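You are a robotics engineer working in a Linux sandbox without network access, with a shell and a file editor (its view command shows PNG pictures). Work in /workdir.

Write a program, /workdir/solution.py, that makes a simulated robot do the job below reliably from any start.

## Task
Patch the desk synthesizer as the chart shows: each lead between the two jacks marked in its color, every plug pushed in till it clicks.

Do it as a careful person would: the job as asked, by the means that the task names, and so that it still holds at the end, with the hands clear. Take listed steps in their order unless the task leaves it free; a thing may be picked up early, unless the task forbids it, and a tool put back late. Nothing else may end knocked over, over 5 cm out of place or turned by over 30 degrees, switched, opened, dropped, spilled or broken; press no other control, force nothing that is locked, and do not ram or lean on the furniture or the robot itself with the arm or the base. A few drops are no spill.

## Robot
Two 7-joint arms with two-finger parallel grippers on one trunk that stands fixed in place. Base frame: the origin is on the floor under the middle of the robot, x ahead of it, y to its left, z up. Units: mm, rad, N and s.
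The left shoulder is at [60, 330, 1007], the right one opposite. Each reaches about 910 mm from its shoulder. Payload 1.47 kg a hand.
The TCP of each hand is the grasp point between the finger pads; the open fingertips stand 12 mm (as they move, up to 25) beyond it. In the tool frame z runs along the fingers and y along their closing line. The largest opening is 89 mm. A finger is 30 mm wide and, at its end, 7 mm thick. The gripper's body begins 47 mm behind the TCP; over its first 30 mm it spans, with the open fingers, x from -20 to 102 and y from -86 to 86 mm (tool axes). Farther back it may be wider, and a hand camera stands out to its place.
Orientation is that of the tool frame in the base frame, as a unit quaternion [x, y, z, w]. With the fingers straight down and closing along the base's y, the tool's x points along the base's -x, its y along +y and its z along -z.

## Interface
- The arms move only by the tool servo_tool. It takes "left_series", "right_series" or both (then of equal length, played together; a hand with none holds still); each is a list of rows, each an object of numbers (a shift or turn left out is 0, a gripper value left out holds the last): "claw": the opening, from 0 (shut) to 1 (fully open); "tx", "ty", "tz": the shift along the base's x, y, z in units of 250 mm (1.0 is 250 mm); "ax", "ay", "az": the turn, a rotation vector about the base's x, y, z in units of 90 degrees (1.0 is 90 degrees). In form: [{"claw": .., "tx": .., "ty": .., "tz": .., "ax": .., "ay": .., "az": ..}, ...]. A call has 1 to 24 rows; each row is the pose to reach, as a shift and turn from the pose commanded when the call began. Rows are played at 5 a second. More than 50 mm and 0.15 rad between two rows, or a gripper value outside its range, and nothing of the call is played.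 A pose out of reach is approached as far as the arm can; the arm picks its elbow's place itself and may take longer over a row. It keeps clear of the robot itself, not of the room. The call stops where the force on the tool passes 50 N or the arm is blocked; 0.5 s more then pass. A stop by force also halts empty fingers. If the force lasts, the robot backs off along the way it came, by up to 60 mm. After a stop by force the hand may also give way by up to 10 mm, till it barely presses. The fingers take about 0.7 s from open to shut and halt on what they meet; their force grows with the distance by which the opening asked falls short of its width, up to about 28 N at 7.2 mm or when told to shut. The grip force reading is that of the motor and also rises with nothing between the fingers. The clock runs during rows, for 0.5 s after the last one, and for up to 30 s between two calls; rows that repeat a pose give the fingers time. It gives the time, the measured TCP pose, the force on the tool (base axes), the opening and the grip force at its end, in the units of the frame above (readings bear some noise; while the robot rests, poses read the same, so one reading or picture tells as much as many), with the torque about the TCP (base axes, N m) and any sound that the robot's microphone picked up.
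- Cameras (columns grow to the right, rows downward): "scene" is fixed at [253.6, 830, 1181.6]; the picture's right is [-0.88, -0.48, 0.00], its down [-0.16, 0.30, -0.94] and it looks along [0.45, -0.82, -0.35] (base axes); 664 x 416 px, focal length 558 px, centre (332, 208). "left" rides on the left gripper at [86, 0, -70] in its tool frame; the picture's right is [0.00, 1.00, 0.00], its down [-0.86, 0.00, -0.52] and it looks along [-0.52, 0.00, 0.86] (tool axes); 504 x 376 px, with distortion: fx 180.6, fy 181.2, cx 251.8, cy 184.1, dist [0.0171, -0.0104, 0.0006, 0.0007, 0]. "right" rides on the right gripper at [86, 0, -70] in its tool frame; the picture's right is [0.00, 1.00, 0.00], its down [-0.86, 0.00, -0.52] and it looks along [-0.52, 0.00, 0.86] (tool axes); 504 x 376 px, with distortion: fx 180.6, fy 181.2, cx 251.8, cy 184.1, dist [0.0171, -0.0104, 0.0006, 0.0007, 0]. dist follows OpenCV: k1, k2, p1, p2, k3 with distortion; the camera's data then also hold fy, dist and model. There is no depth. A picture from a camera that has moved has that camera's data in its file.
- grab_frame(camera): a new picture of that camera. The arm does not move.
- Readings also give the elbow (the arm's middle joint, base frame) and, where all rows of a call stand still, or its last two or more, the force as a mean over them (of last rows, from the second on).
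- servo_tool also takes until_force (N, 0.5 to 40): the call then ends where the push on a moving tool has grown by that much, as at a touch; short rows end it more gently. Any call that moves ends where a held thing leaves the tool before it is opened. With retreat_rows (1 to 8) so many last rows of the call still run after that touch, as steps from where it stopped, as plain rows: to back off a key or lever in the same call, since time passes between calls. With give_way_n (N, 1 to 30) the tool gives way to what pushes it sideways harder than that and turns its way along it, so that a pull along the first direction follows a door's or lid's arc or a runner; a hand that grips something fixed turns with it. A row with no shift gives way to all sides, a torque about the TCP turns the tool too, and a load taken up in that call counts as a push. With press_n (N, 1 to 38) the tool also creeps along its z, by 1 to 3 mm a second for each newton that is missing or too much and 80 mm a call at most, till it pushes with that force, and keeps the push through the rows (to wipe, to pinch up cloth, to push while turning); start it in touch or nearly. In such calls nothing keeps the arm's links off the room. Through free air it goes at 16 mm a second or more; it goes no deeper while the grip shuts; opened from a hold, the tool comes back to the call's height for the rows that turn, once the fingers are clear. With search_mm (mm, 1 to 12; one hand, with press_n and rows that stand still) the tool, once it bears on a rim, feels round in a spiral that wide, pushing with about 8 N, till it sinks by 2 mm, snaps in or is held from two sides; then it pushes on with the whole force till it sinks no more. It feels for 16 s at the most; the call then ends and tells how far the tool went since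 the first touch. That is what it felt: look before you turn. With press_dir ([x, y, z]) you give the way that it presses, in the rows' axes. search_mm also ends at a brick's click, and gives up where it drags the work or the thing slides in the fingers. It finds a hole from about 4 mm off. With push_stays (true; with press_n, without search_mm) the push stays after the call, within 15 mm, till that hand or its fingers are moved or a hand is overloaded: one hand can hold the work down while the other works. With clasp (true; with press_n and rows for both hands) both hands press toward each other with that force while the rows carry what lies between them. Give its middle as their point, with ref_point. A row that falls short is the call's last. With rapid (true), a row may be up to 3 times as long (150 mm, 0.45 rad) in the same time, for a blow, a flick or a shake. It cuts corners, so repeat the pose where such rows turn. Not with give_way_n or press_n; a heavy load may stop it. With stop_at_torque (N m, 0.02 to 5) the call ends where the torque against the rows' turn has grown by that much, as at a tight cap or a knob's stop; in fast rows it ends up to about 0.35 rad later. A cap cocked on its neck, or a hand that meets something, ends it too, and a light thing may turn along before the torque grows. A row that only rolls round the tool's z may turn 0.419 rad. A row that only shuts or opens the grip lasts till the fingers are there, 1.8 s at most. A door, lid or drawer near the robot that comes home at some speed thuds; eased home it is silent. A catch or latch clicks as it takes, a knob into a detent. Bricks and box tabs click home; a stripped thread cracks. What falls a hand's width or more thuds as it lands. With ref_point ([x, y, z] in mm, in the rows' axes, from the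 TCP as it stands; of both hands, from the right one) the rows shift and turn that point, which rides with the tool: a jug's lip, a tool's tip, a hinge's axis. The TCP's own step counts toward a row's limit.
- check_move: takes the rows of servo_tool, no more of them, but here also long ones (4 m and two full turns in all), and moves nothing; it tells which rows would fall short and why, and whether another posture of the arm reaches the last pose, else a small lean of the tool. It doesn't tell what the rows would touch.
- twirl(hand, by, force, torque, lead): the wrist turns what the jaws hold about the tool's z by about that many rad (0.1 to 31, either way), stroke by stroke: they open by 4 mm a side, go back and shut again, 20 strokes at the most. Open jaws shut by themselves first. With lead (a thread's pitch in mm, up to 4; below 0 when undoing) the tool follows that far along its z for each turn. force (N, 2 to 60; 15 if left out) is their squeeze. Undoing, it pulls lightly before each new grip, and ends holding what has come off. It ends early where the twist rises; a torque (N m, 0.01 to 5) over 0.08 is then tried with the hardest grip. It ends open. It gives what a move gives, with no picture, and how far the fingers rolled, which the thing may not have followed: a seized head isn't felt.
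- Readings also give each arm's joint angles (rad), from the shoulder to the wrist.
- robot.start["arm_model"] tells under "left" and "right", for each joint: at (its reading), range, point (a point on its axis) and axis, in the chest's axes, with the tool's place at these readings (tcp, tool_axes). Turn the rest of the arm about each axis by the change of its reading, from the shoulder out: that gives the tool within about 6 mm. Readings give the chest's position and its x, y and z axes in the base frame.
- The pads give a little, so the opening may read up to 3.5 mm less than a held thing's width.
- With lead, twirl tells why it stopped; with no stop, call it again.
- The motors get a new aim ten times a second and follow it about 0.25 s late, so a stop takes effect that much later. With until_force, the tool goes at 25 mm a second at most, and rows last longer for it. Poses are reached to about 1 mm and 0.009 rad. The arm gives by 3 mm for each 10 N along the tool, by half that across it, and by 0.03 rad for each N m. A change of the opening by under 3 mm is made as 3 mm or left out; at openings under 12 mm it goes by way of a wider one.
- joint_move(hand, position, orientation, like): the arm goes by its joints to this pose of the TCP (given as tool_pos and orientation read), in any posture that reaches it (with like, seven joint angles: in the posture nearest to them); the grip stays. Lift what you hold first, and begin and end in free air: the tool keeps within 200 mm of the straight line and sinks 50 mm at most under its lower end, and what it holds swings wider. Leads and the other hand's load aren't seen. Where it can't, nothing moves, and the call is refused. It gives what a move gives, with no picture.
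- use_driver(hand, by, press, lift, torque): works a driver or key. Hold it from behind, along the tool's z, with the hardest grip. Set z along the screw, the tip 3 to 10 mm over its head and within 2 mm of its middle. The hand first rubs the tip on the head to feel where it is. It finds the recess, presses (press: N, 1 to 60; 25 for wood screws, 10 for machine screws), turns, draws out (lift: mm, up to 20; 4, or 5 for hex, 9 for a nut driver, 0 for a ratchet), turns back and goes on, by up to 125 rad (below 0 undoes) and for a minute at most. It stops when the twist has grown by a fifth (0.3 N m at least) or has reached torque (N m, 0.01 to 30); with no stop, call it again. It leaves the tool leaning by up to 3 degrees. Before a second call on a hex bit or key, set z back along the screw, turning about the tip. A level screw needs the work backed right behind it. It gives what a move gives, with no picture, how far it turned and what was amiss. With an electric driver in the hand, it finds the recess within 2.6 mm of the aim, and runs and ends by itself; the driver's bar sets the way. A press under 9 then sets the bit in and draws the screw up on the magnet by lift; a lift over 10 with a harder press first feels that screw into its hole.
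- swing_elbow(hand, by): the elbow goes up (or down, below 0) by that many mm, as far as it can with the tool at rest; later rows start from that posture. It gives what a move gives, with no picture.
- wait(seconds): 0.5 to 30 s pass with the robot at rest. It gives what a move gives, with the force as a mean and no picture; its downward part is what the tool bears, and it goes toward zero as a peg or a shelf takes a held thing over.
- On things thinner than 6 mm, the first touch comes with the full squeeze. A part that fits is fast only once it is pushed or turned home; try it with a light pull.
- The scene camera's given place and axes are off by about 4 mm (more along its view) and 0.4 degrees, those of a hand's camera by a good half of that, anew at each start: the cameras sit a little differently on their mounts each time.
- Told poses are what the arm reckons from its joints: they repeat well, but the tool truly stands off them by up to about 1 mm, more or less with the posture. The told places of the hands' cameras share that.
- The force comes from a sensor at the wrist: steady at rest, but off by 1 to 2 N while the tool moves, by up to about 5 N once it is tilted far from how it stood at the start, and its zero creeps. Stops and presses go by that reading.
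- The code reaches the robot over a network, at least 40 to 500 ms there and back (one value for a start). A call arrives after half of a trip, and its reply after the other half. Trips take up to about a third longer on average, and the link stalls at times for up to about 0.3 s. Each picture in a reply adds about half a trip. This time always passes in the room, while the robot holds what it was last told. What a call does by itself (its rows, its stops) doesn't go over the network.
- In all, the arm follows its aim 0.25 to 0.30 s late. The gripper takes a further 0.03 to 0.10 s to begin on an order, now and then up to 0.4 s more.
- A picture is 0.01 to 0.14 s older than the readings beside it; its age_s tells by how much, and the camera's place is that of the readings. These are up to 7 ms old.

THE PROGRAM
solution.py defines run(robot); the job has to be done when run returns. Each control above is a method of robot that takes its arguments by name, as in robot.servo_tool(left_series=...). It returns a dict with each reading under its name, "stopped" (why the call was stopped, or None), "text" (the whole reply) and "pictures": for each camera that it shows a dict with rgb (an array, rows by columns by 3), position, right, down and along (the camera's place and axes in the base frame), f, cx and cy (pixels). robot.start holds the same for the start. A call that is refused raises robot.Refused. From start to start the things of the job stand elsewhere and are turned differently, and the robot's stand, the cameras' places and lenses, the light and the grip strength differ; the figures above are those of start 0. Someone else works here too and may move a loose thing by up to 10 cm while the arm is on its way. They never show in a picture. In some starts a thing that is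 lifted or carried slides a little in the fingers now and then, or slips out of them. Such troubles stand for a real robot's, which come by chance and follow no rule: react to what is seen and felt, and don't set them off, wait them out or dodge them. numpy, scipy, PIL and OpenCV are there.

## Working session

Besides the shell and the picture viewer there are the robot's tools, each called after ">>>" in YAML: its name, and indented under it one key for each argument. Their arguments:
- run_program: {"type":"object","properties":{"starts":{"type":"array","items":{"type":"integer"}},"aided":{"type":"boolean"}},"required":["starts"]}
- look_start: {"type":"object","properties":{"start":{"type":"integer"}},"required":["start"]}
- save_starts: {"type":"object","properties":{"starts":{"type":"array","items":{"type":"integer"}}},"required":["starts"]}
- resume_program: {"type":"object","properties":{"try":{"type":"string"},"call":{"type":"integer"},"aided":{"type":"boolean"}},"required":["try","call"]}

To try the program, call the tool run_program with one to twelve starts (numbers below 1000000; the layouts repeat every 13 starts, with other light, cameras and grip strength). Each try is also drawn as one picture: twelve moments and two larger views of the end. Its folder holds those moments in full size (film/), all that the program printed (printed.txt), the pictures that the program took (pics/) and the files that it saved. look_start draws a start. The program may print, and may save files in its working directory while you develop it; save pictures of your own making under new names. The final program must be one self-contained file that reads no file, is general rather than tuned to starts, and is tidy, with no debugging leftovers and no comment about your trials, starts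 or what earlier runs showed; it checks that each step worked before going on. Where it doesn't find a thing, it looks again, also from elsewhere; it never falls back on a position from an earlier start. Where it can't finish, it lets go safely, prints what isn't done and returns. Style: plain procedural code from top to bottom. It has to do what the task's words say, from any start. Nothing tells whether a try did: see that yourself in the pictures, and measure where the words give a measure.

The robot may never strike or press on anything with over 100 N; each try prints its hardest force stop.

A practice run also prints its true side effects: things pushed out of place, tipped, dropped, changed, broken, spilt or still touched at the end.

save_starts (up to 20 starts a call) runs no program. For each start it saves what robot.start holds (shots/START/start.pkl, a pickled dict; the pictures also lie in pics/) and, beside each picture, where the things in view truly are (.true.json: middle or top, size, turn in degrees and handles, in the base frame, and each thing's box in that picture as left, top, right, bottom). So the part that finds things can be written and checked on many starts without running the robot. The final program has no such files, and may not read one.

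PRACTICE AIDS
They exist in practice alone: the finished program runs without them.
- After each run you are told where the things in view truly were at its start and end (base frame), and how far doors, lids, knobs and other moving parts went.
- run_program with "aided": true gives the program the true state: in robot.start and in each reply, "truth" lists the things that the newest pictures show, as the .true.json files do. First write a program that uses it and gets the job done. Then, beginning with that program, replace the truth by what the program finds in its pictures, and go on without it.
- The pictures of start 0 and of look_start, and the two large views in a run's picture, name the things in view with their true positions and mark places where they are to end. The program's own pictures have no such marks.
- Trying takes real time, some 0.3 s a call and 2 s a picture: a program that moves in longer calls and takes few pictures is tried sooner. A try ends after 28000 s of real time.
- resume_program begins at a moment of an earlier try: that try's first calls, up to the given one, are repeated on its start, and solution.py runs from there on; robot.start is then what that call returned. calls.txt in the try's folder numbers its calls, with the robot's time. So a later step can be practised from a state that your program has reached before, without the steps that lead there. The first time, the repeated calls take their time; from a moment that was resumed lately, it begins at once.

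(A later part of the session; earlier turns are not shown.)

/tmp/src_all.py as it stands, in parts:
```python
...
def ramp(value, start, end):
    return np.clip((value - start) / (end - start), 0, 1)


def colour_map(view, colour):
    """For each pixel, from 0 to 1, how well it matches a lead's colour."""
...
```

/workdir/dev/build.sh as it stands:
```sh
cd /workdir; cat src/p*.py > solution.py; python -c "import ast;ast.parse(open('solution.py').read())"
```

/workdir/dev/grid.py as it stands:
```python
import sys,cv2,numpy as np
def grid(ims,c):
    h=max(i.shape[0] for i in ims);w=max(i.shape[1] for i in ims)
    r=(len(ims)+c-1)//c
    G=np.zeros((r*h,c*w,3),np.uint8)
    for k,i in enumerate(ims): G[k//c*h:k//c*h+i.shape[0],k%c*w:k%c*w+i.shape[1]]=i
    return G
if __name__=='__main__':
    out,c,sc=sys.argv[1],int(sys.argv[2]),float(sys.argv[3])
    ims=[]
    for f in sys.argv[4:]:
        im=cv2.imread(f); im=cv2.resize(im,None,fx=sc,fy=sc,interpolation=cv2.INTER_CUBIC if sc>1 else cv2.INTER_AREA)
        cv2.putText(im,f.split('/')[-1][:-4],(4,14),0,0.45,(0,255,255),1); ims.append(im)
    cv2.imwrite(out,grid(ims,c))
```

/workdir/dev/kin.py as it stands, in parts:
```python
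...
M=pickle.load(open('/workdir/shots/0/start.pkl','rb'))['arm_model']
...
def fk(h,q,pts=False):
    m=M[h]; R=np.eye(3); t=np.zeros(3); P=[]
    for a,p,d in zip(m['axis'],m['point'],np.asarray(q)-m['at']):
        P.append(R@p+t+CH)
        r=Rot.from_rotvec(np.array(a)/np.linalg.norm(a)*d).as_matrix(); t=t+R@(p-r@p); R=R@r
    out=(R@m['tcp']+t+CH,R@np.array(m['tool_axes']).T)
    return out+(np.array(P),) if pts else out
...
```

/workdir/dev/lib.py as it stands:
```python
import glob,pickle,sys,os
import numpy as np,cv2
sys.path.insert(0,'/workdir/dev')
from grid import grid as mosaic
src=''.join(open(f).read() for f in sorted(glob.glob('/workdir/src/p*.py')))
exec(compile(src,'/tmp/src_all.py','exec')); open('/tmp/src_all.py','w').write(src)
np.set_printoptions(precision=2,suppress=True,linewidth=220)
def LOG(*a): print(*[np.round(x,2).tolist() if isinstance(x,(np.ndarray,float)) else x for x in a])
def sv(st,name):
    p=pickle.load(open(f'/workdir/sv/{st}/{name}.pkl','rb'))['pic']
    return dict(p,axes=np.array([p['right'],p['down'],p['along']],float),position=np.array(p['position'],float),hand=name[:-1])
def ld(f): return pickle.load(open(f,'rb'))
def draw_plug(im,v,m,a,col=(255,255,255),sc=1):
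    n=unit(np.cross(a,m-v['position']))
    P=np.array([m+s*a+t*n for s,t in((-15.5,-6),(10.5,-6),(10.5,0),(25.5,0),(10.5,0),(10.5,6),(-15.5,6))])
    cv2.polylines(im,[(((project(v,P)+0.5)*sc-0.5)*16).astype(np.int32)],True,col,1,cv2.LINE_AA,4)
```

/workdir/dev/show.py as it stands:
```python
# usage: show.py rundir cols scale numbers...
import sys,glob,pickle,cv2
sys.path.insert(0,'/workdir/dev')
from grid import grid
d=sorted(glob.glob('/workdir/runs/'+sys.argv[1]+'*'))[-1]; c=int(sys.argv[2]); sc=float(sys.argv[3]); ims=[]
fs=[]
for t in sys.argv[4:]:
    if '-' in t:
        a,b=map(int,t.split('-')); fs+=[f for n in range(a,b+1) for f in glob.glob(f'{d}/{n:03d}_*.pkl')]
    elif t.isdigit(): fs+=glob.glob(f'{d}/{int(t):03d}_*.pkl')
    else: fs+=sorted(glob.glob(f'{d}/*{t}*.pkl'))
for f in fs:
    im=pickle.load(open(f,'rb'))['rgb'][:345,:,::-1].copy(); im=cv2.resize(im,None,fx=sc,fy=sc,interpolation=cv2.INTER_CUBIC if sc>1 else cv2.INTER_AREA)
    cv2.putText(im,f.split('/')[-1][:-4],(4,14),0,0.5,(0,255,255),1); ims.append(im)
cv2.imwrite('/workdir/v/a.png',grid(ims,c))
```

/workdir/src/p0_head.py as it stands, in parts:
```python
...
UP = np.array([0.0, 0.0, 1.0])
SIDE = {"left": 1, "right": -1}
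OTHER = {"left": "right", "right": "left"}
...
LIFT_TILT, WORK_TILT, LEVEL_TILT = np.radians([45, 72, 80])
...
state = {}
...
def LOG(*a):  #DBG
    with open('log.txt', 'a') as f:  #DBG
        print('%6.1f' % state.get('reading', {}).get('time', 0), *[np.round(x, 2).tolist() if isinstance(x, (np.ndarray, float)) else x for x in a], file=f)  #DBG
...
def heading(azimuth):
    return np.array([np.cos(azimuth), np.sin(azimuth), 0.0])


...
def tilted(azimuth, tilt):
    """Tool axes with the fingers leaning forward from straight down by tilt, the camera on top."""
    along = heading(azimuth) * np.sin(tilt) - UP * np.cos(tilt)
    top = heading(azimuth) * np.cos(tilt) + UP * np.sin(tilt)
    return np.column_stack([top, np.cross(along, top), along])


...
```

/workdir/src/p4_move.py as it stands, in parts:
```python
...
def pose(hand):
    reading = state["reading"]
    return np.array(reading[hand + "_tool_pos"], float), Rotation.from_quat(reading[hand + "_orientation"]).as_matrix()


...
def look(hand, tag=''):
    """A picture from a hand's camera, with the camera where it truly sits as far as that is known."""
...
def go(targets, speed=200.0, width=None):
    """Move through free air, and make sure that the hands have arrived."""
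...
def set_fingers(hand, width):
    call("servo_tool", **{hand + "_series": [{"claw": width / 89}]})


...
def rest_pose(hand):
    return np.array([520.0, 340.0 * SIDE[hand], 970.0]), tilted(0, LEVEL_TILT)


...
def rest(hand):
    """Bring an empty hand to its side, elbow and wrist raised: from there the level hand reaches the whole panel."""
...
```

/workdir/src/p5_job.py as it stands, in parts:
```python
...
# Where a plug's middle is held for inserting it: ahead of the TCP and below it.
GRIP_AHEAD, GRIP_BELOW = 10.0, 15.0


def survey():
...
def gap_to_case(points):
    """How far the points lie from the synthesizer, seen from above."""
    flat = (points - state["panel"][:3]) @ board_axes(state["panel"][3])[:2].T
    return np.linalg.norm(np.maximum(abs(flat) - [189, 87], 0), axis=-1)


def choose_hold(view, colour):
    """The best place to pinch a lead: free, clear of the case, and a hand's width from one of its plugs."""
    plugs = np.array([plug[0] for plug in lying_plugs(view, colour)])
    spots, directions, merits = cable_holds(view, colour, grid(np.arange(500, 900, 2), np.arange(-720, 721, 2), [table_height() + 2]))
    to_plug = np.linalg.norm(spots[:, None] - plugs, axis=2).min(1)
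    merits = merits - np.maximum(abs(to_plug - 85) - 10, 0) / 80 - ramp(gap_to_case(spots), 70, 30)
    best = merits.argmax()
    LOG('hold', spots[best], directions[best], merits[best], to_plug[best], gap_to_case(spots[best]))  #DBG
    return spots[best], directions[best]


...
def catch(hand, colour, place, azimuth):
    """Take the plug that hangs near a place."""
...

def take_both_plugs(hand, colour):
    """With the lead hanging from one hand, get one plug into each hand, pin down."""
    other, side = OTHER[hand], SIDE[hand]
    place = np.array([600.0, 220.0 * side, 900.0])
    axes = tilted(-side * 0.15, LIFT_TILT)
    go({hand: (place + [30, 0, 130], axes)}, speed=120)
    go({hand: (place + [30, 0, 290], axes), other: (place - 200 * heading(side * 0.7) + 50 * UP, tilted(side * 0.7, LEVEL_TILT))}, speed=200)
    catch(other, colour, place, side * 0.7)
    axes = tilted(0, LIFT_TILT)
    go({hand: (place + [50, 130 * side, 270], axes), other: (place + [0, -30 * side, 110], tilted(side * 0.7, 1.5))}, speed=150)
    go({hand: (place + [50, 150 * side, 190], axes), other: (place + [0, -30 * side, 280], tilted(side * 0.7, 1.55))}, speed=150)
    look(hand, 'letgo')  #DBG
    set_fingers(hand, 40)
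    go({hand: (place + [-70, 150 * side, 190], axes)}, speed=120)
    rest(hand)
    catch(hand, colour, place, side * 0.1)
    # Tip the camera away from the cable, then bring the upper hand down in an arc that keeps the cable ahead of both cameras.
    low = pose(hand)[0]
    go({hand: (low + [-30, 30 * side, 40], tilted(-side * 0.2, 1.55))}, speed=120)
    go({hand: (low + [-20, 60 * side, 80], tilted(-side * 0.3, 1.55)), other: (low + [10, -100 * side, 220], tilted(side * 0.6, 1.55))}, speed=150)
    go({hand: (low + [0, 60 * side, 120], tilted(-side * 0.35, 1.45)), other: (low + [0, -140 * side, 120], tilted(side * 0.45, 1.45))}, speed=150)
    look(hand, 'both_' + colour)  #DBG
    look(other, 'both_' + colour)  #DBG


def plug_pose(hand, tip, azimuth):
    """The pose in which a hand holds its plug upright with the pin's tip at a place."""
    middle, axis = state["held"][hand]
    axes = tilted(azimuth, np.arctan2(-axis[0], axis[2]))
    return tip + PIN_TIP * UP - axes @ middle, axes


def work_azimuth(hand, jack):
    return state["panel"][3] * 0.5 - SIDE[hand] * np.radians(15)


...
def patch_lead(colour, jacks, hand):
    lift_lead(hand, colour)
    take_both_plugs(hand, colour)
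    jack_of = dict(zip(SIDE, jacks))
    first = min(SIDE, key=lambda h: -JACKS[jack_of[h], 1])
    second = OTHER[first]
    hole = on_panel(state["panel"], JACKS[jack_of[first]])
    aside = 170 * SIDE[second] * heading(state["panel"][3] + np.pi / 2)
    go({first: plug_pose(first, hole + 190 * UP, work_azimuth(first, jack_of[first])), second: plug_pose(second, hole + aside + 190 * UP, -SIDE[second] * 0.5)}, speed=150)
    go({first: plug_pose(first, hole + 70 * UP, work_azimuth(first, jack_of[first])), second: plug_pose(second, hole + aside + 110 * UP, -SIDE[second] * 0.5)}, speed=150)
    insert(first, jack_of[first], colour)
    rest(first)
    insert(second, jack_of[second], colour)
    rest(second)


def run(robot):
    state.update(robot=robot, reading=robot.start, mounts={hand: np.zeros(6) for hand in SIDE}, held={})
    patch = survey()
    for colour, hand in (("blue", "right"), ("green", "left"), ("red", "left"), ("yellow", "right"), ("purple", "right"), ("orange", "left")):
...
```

```bash
cd /workdir && python dev/show.py 021 4 0.9 both_ hover_ side_ done_ letgo table_green held_ && cat runs/021_start0/log.txt | cut -c1-220 | tail -90
```

```text
  76.2 look 17 left close_blue
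  79.2 look 18 left close_blue
  81.1 look 19 left close_blue
  81.1 hanging blue [615.29, -232.11, 838.98] [-0.04, 0.19, -0.98] 0.91 0.04
  84.5 look 20 left open_blue
  85.7 caught 12.9 [-12.36, -0.71, 13.21] [-0.98, -0.0, 0.21]
  85.7 look 21 left held_blue
  90.9 look 22 right letgo
  97.6 rest right [0.754, 0.344, -0.846, 2.882, -0.106, -1.388, 0.264] [183.0, -268.0, 1271.0]
 102.0 look 23 right far_blue
 104.3 look 24 right far_blue
 104.3 hanging blue [593.97, -220.48, 902.83] [-0.15, -0.05, -0.99] 0.96 0.07
 106.1 look 25 right close_blue
 109.1 look 26 right close_blue
 111.0 look 27 right close_blue
 111.0 hanging blue [593.6, -220.76, 902.76] [-0.15, -0.05, -0.99] 0.98 0.05
 114.5 look 28 right open_blue
 115.9 caught 12.9 [-12.65, -0.3, 12.56] [-0.98, -0.0, 0.21]
 115.9 look 29 right held_blue
 122.0 look 30 right both_blue
 122.0 look 31 left both_blue
 130.4 look 32 left hover_blue
 130.4 look 33 right side_blue
 130.4 panel [710.56, -50.33, 795.98] -9.95 [-0.0, 0.0, 0.01] [-0.01, -0.01, 0.01] [0.0, 0.0, 0.0] [0.0, 0.0, 0.0] [8] 0.21
 130.4 [0.815, 1.089, -0.618, 1.894, 0.019, -1.063, 0.546]
 130.4 hole [725.69, 85.1, 795.98] [-0.24, -0.05, 0.0] 8
 133.8 over [0.28, -0.32, 18.54]
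 135.7 down [0.08, 0.28, 9.14] [-0.4, 0.9, 4.0]
 136.7 push [-0.02, 0.18, 6.54] [-0.8, 1.0, 5.2] [0.02, -0.0, 0.16]
 137.7 push [0.18, 0.38, 5.34] [-3.5, 0.9, 7.9] [0.12, 0.05, 0.25]
 138.8 push [-0.22, 0.28, 4.24] [-1.8, 0.7, 10.9] [0.26, 0.21, -0.27]
 139.8    ! servo_tool None snap
 139.8 push [-0.02, 0.38, 0.44] [-1.4, 0.2, 10.2] [-0.04, 0.08, 0.26]
 140.6 ease [0.08, 0.28, 0.34] [3.7, -0.7, 3.4]
 141.4 ease [0.18, 0.28, 0.44] [2.8, -1.0, 1.2]
 144.1 look 34 left done_blue
 148.5 rest left [0.93, 0.454, -1.042, 2.876, -0.122, -1.412, 0.403] [187.0, 235.1, 1258.9]
 152.7 look 35 right hover_blue
 152.7 look 36 left side_blue
 152.7 panel [710.57, -50.31, 795.96] -10.04 [-0.0, -0.0, 0.0] [-0.0, -0.0, -0.0] [-0.0, -0.06, -0.24] [-0.0, -0.0, 0.0] [6] 0.13
 152.7 [1.253, 1.164, -0.641, 1.775, 0.75, -0.749, 0.248]
 152.7 hole [673.69, 42.54, 795.96] [-0.05, -0.02, -0.02] 6
 156.2 over [-0.84, 0.53, 18.11]
 158.1 down [-0.04, -0.07, 9.71] [-1.7, -0.4, 4.3]
 159.1 push [0.16, 0.13, 5.71] [-1.8, -0.7, 4.9] [0.0, 0.0, 0.0]
 160.1 push [-0.04, 0.03, 5.41] [-1.3, -0.6, 8.2] [-0.12, 0.31, -0.07]
 161.1 push [-0.14, -0.07, 5.01] [-2.4, -1.1, 11.3] [-0.22, 0.47, -0.15]
 162.2 push [-0.04, 0.13, 4.01] [-3.6, -2.0, 14.8] [0.09, 0.42, 0.4]
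 163.2 push [0.16, -0.07, 3.61] [-3.0, -1.5, 17.6] [-0.19, 0.15, -0.14]
 164.2    ! servo_tool None snap
 164.2 push [0.06, 0.03, -0.49] [-0.3, -0.3, 16.6] [0.0, 0.0, 0.0]
 165.1 ease [0.26, 0.13, -0.49] [4.3, 2.3, 6.4]
 165.9 ease [0.36, 0.13, -0.39] [5.6, 2.9, 2.4]
 166.7 ease [0.46, 0.23, -0.29] [2.4, 1.4, 1.7]
 169.4 look 37 right done_blue
 174.5 rest right [0.941, 0.452, -1.059, 2.876, -0.141, -1.407, 0.398] [185.9, -235.1, 1259.1]
 177.0 look 38 left table_green
 177.0 lying green [([713.8, 221.6, 745.3], 14, 0.13, 0.96), ([724.1, 183.0, 745.3], 15, 0.15, 0.95)]
 177.0 hold [664.0, 208.0, 741.28] [0.98, 0.17, 0.0] 0.13 51.73 57.35
 181.6 look 39 left near_green
 181.6 near 4.0 [664.0, 208.0, 741.28] [0.97, 0.26, 0.0] 0.9109764
 184.3    ! servo_tool stopped in row 2 (left hand): the force on the tool changed by as much as was asked; the commanded pose now lies on the row's line, as far along as the tool got None
 184.3 touch [0.96, 0.57, 0.93] [-0.5, 0.1, 1.0]
 185.3 picked 3.1 [0.86, 0.57, 0.83] [-0.2, -0.2, 0.4]
 185.3 look 40 left pinch_green
 187.9 picked 3.1 [0.709, 0.646, -0.661, 1.534, 0.407, 1.042, 0.225]
 199.1 look 41 right far_green
 201.5 look 42 right far_green
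 201.5 hanging green [617.77, 221.1, 860.51] [0.06, 0.08, -0.99] 0.85 0.05
 203.4 look 43 right close_green
 206.3 look 44 right close_green
 208.3 look 45 right close_green
 208.3 hanging green [616.33, 220.16, 861.81] [0.03, 0.02, -1.0] 0.95 0.05
 211.5 look 46 right open_green
 212.8 caught 11.9 [-11.31, -0.46, 13.84] [-0.95, -0.0, 0.31]
 212.8 look 47 right held_green
 217.8 look 48 left letgo
 224.5 rest left [0.784, 0.36, -0.876, 2.882, -0.106, -1.391, 0.279] [183.8, 264.1, 1270.0]
 229.4 look 49 left far_green
 231.7 look 50 left far_green
 231.7 hanging green [577.34, 232.0, 900.65] [0.03, 0.17, -0.98] 0.79 0.15
 233.5 look 51 left close_green
 236.4 look 52 left close_green
 238.4 look 53 left close_green
 238.4 hanging green [584.69, 230.39, 896.95] [0.1, 0.16, -0.98] 0.9 0.04
 241.6 look 54 left open_green
 242.7 caught 11.9 [-11.07, -0.03, 14.64] [-0.95, 0.0, 0.3]
 242.7 look 55 left held_green
 246.5 short [(array([ 4.2, 14.7, 18.8]), array([-0.00405254,  0.00288512, -0.04615481])), (array([ -4.9, -16.2, -12.8]), array([-0.00386236,  0.00026448, -0.02960913]))] [[1.222, 2.056, -1.621, 2.676, 0.206, -1.651, 2.0
 247.3 short [(array([ 3.2, 13.7, 18.1]), array([-0.00408239,  0.00289006, -0.04896039])), (array([ -3. , -12.6,  -9.2]), array([ 0.00027933,  0.00157666, -0.01936378]))] [[1.216, 2.053, -1.627, 2.674, 0.201, -1.653, 2.0
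```

View /workdir/v/a.png

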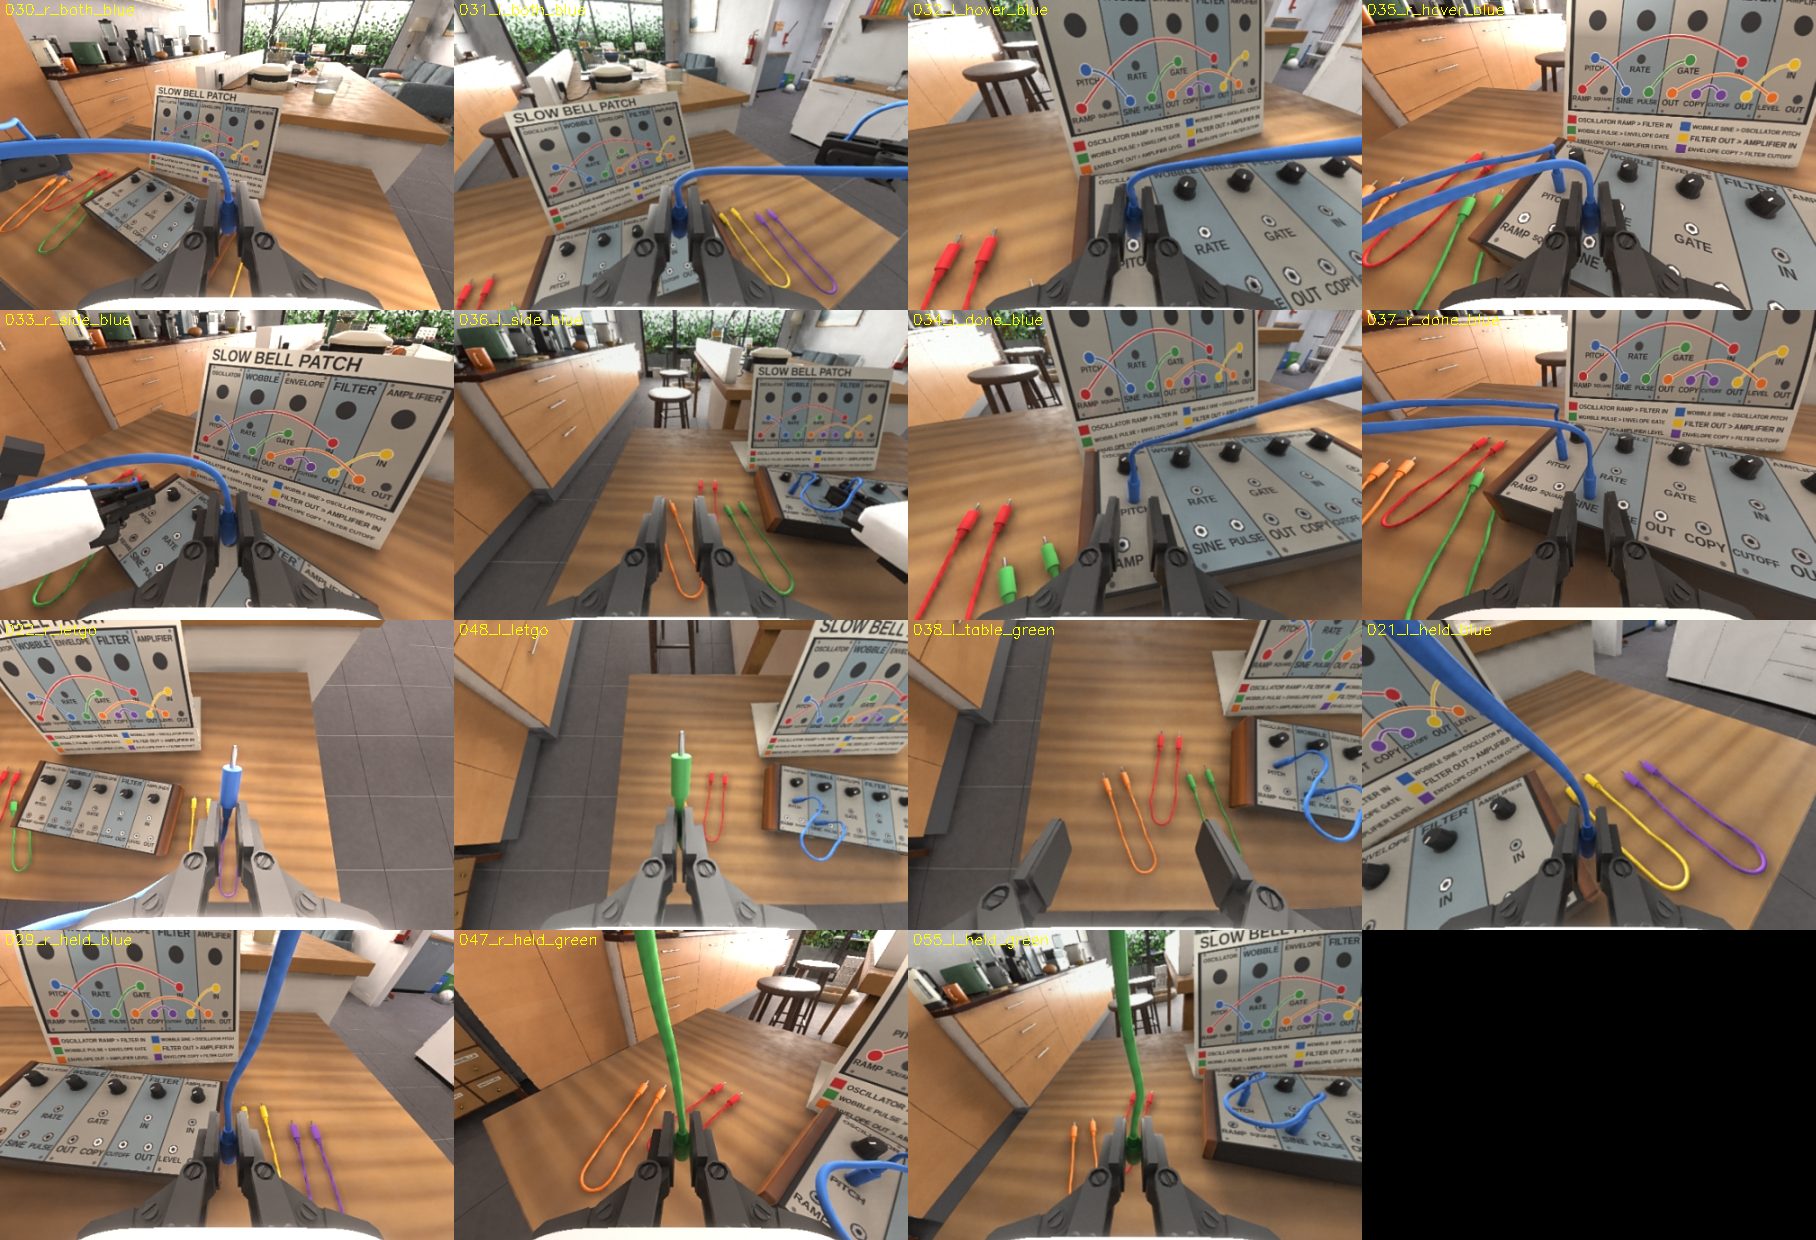

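View /workdir/runs/021_start0/film.png

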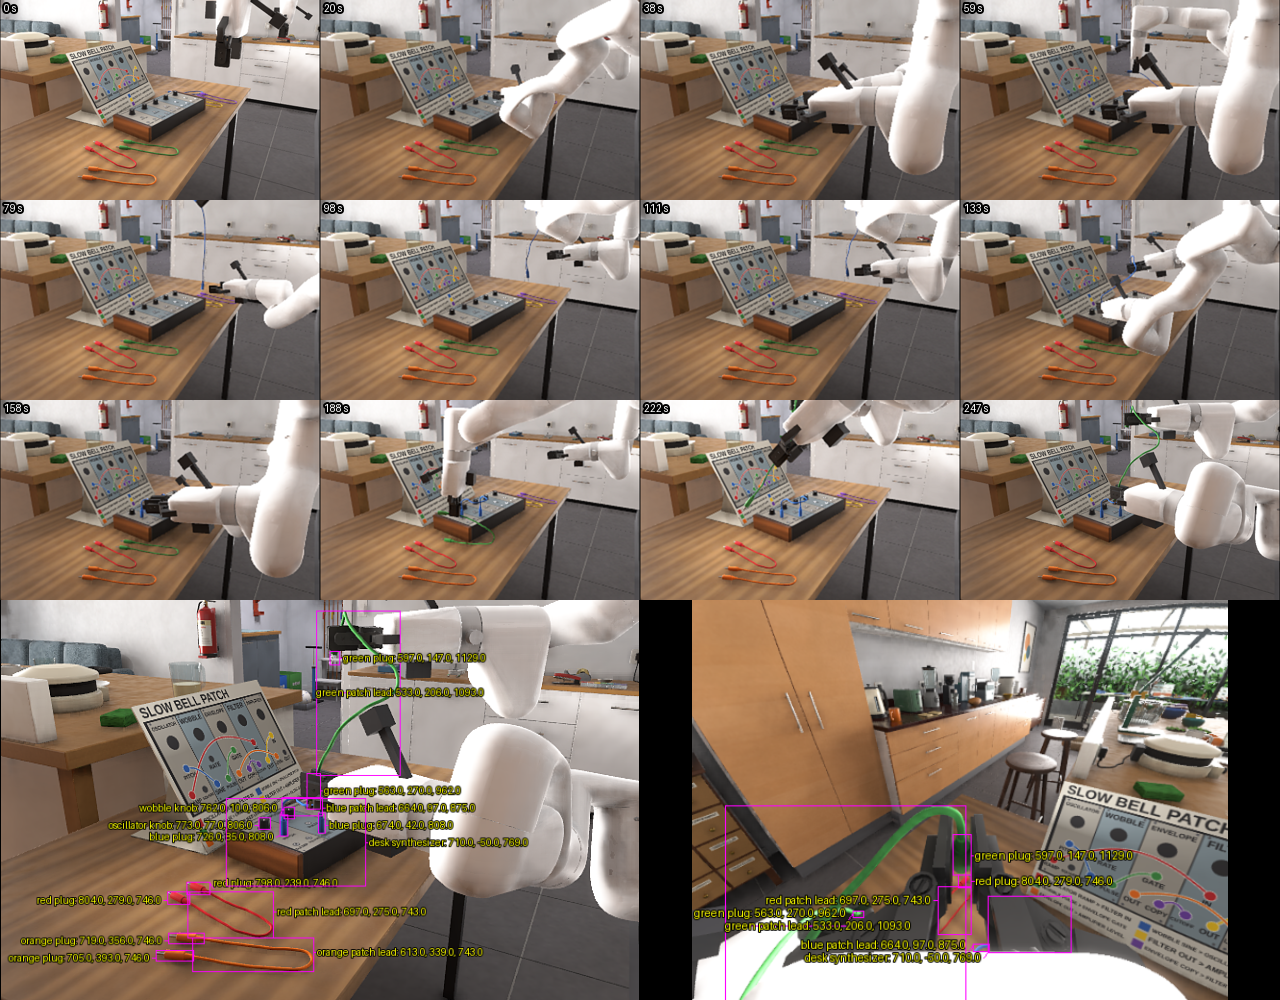

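```bash
cd /workdir && python - <<'E'
import re
p='src/p5_job.py'; s=open(p).read()
s=s.replace("""    merits = merits - np.maximum(abs(to_plug - 85) - 10, 0) / 80 - ramp(gap_to_case(spots), 70, 30)
""","""    merits = merits - 2 * ramp(to_plug, 75, 45) - ramp(to_plug, 90, 250) - 2 * ramp(gap_to_case(spots), 50, 20)
""")
a=s.index('def take_both_plugs'); b=s.index('def plug_pose')
s=s[:a]+'''def facing(hand, tilt=LEVEL_TILT):
    """Tool axes with which a hand points inward, at the other one."""
    return tilted(-SIDE[hand] * INWARD, tilt)


def take_both_plugs(hand, colour):
    """With the lead hanging from one hand, get one plug into each hand, pin down."""
    other, side = OTHER[hand], SIDE[hand]
    top = np.array([640.0, 60.0 * side, 1240.0])
    axes = tilted(-side * 0.3, LIFT_TILT)
    go({hand: (np.array([650.0, pose(hand)[0][1], 1000.0]), axes)}, speed=150)
    go({hand: (np.array([640.0, pose(hand)[0][1], 1240.0]), axes)}, speed=200)
    go({hand: (top, axes)}, speed=150)
    catch(other, colour, top - [25, 0, 280], side * INWARD)
    low = pose(other)[0]
    length = top[2] - low[2]
    LOG('length', length)  #DBG
    upper = np.array([600.0, -20.0 * side, 1230.0])
    ahead = heading(side * 1.1)
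    middle = (low + upper) / 2
    go({hand: (middle + length * (0.6 * ahead + 0.55 * UP), axes), other: (middle, facing(other, 1.5))}, speed=150)
    go({hand: (upper + length * (0.65 * ahead - 0.35 * UP), axes), other: (upper, facing(other, 1.5))}, speed=150)
    look(other, 'letgo')  #DBG
    set_fingers(hand, 40)
    go({hand: (pose(hand)[0] - 110 * heading(-side * 0.6) + 30 * UP, axes)}, speed=120)
    rest(hand)
    catch(hand, colour, upper + 45 * ahead - 280 * UP, -side * INWARD)
    low = pose(hand)[0]
    LOG('length', upper[2] - low[2])  #DBG
    middle = np.array([610.0, 0.0, 1080.0])
    for rise in np.radians([60, 30, 0]):
        half = 132 * np.array([0, side * np.cos(rise), -np.sin(rise)])
        go({hand: (middle + half, facing(hand, 1.35)), other: (middle - half, facing(other, 1.35))}, speed=150)
    LOG([state["reading"][h + "_joint angles"] for h in SIDE])  #DBG
    look(hand, 'both_' + colour)  #DBG
    look(other, 'both_' + colour)  #DBG


'''+s[b:]
s=s.replace("GRIP_AHEAD, GRIP_BELOW = 10.0, 15.0\n","GRIP_AHEAD, GRIP_BELOW = 10.0, 15.0\nINWARD = 0.9\n")
s=s.replace("""    aside = 170 * SIDE[second] * heading(state["panel"][3] + np.pi / 2)
    go({first: plug_pose(first, hole + 190 * UP, work_azimuth(first, jack_of[first])), second: plug_pose(second, hole + aside + 190 * UP, -SIDE[second] * 0.5)}, speed=150)
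    go({first: plug_pose(first, hole + 70 * UP, work_azimuth(first, jack_of[first])), second: plug_pose(second, hole + aside + 110 * UP, -SIDE[second] * 0.5)}, speed=150)
""","""    aside = 200 * SIDE[second] * heading(state["panel"][3] + np.pi / 2)
    go({first: plug_pose(first, hole + 190 * UP, work_azimuth(first, jack_of[first])), second: plug_pose(second, hole + aside + 190 * UP, -SIDE[second] * INWARD)}, speed=150)
    go({first: plug_pose(first, hole + 70 * UP, work_azimuth(first, jack_of[first])), second: plug_pose(second, hole + aside + 110 * UP, -SIDE[second] * INWARD)}, speed=150)
""")
s=s.replace("""    rest(second)


def run""","""    rest(second)
    look('left', 'end_' + colour)  #DBG
    look('right', 'end_' + colour)  #DBG


def run""")
open(p,'w').write(s)
p='src/p4_move.py'; s=open(p).read()
s=s.replace("return np.array([520.0, 340.0 * SIDE[hand], 970.0]), tilted(0, LEVEL_TILT)","return np.array([540.0, 300.0 * SIDE[hand], 980.0]), tilted(-0.6 * SIDE[hand], LEVEL_TILT)")
open(p,'w').write(s)
E
sh dev/build.sh
```

```text
(no output)
```

>>> run_program:
  starts: [0]

```text
start 0: the program crashed; ended at 51 s after 35 calls; force stops 0; side effects: none; picture: runs/022_start0/film.png
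truly, at the start (base frame, mm): red patch lead middle [697.0, 275.0, 743.0]; red plug middle [804.0, 279.0, 746.0], turned -99.0 degrees; red plug middle [798.0, 239.0, 746.0], turned -99.0 degrees; blue patch lead middle [739.0, -392.0, 743.0]; blue plug middle [829.0, -352.0, 746.0], turned -70.0 degrees; green patch lead middle [617.0, 174.0, 743.0]; green plug middle [713.0, 221.0, 746.0], turned -75.0 degrees; green plug middle [723.0, 182.0, 746.0], turned -75.0 degrees; yellow patch lead middle [617.0, -297.0, 743.0]; yellow plug middle [722.0, -319.0, 746.0], turned -91.0 degrees; orange patch lead middle [613.0, 339.0, 743.0]; orange plug middle [705.0, 393.0, 746.0], turned -70.0 degrees; orange plug middle [719.0, 356.0, 746.0], turned -70.0 degrees; purple patch lead middle [570.0, -378.0, 743.0]; purple plug middle [677.0, -369.0, 746.0], turned -96.0 degrees; purple plug middle [673.0, -409.0, 746.0], turned -96.0 degrees
truly, at the end (base frame, mm): red patch lead middle [697.0, 275.0, 743.0]; red plug middle [804.0, 279.0, 746.0], turned -99.0 degrees; red plug middle [798.0, 239.0, 746.0], turned -99.0 degrees; blue patch lead middle [739.0, -392.0, 743.0]; blue plug middle [816.0, -314.0, 746.0], turned -70.0 degrees; blue plug middle [829.0, -352.0, 746.0], turned -70.0 degrees; green patch lead middle [617.0, 174.0, 743.0]; green plug middle [713.0, 221.0, 746.0], turned -75.0 degrees; green plug middle [723.0, 182.0, 746.0], turned -75.0 degrees; yellow patch lead middle [617.0, -297.0, 743.0]; yellow plug middle [723.0, -279.0, 746.0], turned -91.0 degrees; yellow plug middle [722.0, -319.0, 746.0], turned -91.0 degrees; orange patch lead middle [613.0, 339.0, 743.0]; orange plug middle [705.0, 393.0, 746.0], turned -70.0 degrees; orange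 plug middle [719.0, 356.0, 746.0], turned -70.0 degrees; purple patch lead middle [570.0, -378.0, 743.0]
Traceback (most recent call last):
  File "solution.py", line 780, in run
    patch_lead(colour, patch[colour], hand)
    ~~~~~~~~~~^^^^^^^^^^^^^^^^^^^^^^^^^^^^^
  File "solution.py", line 759, in patch_lead
    lift_lead(hand, colour)
    ~~~~~~~~~^^^^^^^^^^^^^^
  File "solution.py", line 598, in lift_lead
    go({hand: (position + 100 * UP, axes)}, width=24)
    ~~^^^^^^^^^^^^^^^^^^^^^^^^^^^^^^^^^^^^^^^^^^^^^^^
  File "solution.py", line 495, in go
    raise Trouble("a hand could not get to its place")
<run_path>.Trouble: a hand could not get to its place
```

```bash
cd /workdir && cut -c1-330 runs/022_start0/log.txt | tail -14; tail -8 runs/022_start0/calls.txt | cut -c1-250; cat dev/kin.py; python dev/show.py 022 1 1.6 table_
```

```text
  34.8 [1.002, 0.951, -0.496, 2.033, 0.157, -1.012, 0.374]
  36.8 look 10 right sv
  36.8 [1.073, 0.885, -0.546, 2.248, 0.482, -0.958, 0.342]
  38.3 look 11 right sv
  38.3 [1.183, 0.941, -0.6, 2.11, 0.777, -1.026, 0.213]
  40.9 rest right [0.447, 0.569, -0.911, 2.503, -0.949, -1.607, 0.464] [245.0, -287.0, 1236.1]
  40.9 panel [711.04, -49.71, 796.2] -9.93 [0.38, -1.55, 2.52] [-0.12, -0.24, 0.34] [-0.83, 1.4, 4.24] [-0.01, 0.07, 0.1] [20, 15, 9, 13, 21, 12, 13, 9, 13, 19, 13] 0.2
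  40.9 design [961.0, -78.0, 892.0, 0.07] 1.97
  40.9 chart [961.0, -78.0, 892.0, 0.03, 0.52] [[1.0, 1.0, 1.0, 0.9399999976158142, 0.9700000286102295, 0.9800000190734863], [1.0, 1.0, 1.0, 0.9300000071525574, 0.9399999976158142, 0.949999988079071], [0.0, 0.0, 0.0, 0.0, 0.0, 0.0]]
  46.4 look 12 right table_blue
  46.4 lying blue [([814.7, -313.5, 745.5], 19, 0.08, 0.91), ([828.6, -350.7, 745.5], 20, 0.09, 0.88)]
  46.4 hold [746.0, -418.0, 741.5] [0.57, 0.82, 0.0] 0.04 106.6 168.1
  50.0 short [(array([ 23.17631994, -13.18803987, -13.21139443]), array([-0.00266553, -0.0024211 ,  0.15805143]))] [[-0.295, 1.339, -0.667, 0.424, -1.703, -1.346, 1.651]]
  50.8 short [(array([ 22.47631994, -14.08803987, -13.91139443]), array([0.00293499, 0.00049426, 0.1584642 ]))] [[-0.293, 1.337, -0.668, 0.422, -1.705, -1.344, 1.651]]
28 46.5 s grab_frame
29 46.9 s check_move
30 47.0 s check_move
31 47.1 s check_move
32 47.2 s check_move
33 47.2 s check_move
34 50.0 s servo_tool
35 50.8 s servo_tool
import numpy as np, pickle
from scipy.spatial.transform import Rotation as Rot
from scipy.optimize import least_squares
M=pickle.load(open('/workdir/shots/0/start.pkl','rb'))['arm_model']
CH=np.array([0,0,1007.])
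def fk(h,q,pts=False):
    m=M[h]; R=np.eye(3); t=np.zeros(3); P=[]
    for a,p,d in zip(m['axis'],m['point'],np.asarray(q)-m['at']):
        P.append(R@p+t+CH)
        r=Rot.from_rotvec(np.array(a)/np.linalg.norm(a)*d).as_matrix(); t=t+R@(p-r@p); R=R@r
    out=(R@m['tcp']+t+CH,R@np.array(m['tool_axes']).T)
    return out+(np.array(P),) if pts else out
def ik(h,p,R,q0,w=2.0):
    lo,hi=np.array(M[h]['range']).T; q0=np.clip(q0,lo+0.03,hi-0.03)
    def f(q):
        a,b=fk(h,q); return np.r_[a-p,300*Rot.from_matrix(b@R.T).as_rotvec(),w*(q-q0)]
    s=least_squares(f,q0,bounds=(lo+0.02,hi-0.02)); return s.x,np.linalg.norm(s.fun[:6])
```

View /workdir/v/a.png

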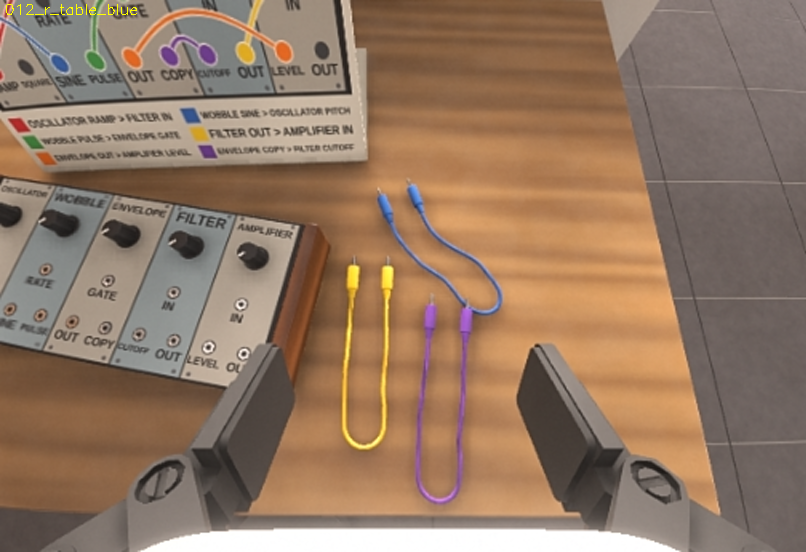

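```bash
cd /workdir && cat > dev/t3.py <<'E'
exec(open('/workdir/dev/lib.py').read())
v=ld(glob.glob('runs/022_start0/012*')[0]); state.update(v['st'])
ims=[v['rgb'][:,:,::-1]]+[cv2.cvtColor((colour_map(v,c)*255).astype(np.uint8),cv2.COLOR_GRAY2BGR) for c in ('blue','orange','purple')]
cv2.imwrite('v/a.png',mosaic([cv2.resize(i[80:350,150:400],None,fx=2,fy=2,interpolation=cv2.INTER_NEAREST) for i in ims],4))
from kin import M
for h in M:
    print(h,np.array(M[h]['range']).round(2).tolist()); print(np.array(M[h]['point']).round(0).tolist(),np.array(M[h]['axis']).round(2).tolist(),M[h]['tcp'])
E
python dev/t3.py
```

```text
left [[-3.05, 3.05], [-2.02, 2.06], [-3.05, 3.05], [-0.05, 3.16], [-3.05, 3.05], [-1.66, 3.11], [-3.05, 3.05]]
[[60.0, 330.0, 0.0], [60.0, 330.0, 0.0], [-4.0, 468.0, 250.0], [40.0, 449.0, 272.0], [340.0, 271.0, 308.0], [340.0, 271.0, 308.0], [403.0, 228.0, 211.0]] [[0.0, 0.0, -1.0], [0.91, 0.42, 0.0], [0.22, -0.47, -0.85], [0.51, 0.8, -0.31], [-0.82, 0.56, 0.11], [0.57, 0.82, 0.0], [-0.0, 0.0, 1.0]] [403.2, 228.0, 60.8]
right [[-3.05, 3.05], [-2.02, 2.06], [-3.05, 3.05], [-0.05, 3.16], [-3.05, 3.05], [-1.66, 3.11], [-3.05, 3.05]]
[[60.0, -330.0, 0.0], [60.0, -330.0, 0.0], [12.0, -269.0, 282.0], [49.0, -303.0, 296.0], [303.0, -545.0, 282.0], [303.0, -545.0, 282.0], [358.0, -598.0, 186.0]] [[0.0, 0.0, 1.0], [0.78, 0.62, 0.0], [-0.16, 0.21, 0.96], [0.69, 0.73, -0.04], [0.69, -0.67, -0.26], [0.69, 0.72, 0.0], [0.0, -0.0, -1.0]] [358.3, -597.8, 35.8]
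```

View /workdir/v/a.png

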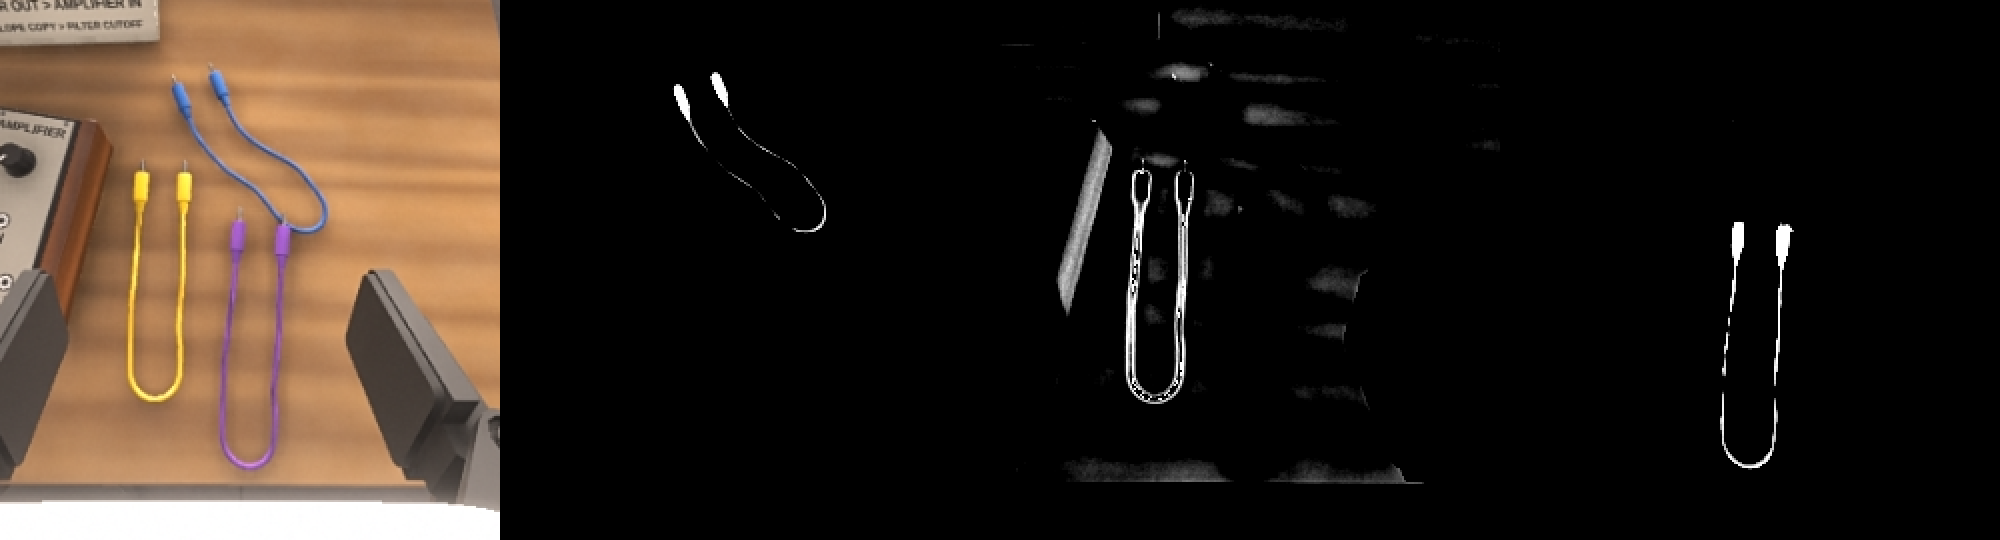

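```bash
cd /workdir && cat > dev/t3.py <<'E'
exec(open('/workdir/dev/lib.py').read())
from kin import *
for q in ([-0.295, 1.339, -0.667, 0.424, -1.703, -1.346, 1.651],[0,1,0,0.6,0,1,0],[0,1,0,0.8,0,1,0],[0,1,0,0.2,0,1,0]):
    p,R,P=fk('right',q,True); print(p,P[4],np.linalg.norm(P[4]-P[0]),np.linalg.norm(p-P[4]))
ims=[]
for st,n in ((0,'right0'),(3,'right0'),(7,'right0'),(0,'left0'),(5,'left0'),(9,'left0')):
    v=sv(st,n); print(v['position'])
    rgb=v['rgb'].astype(np.float32); bg=cv2.medianBlur(v['rgb'],9).astype(np.float32)
    w=dict(v,rgb=np.clip(bg+1.8*(cv2.GaussianBlur(rgb,(0,0),0.5)-bg),0,255))
    cs=('blue','yellow','purple') if n[0]=='r' else ('green','orange','red')
    ims+=[v['rgb'][:,:,::-1]]+[(np.dstack([colour_map(x,c) for c in cs])*255).astype(np.uint8) for x in (v,w)]
cv2.imwrite('v/a.png',mosaic([i[40:350,90:414] for i in ims],6))
E
python dev/t3.py
```

```text
[ 716.06 -414.06  880.88] [ 652.43 -589.36 1059.46] 648.8396071008023 258.20306271088793
[ 871.83 -329.92 1016.28] [ 679.6  -329.98 1188.61] 645.6645099853084 258.17060659559274
[ 840.29 -329.92  911.71] [ 686.13 -329.99 1118.79] 636.0313285062266 258.1706065955931
[ 870.29 -329.91 1233.63] [ 626.12 -329.98 1317.5 ] 645.6786583071527 258.1706065955929
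[ 620.  -329.6 1068.5]
[ 619.8 -330.1 1068.5]
[ 620.  -330.4 1068.1]
[ 620.6  330.3 1069. ]
[ 620.6  330.8 1069.2]
[ 620.2  330.4 1069.3]
```

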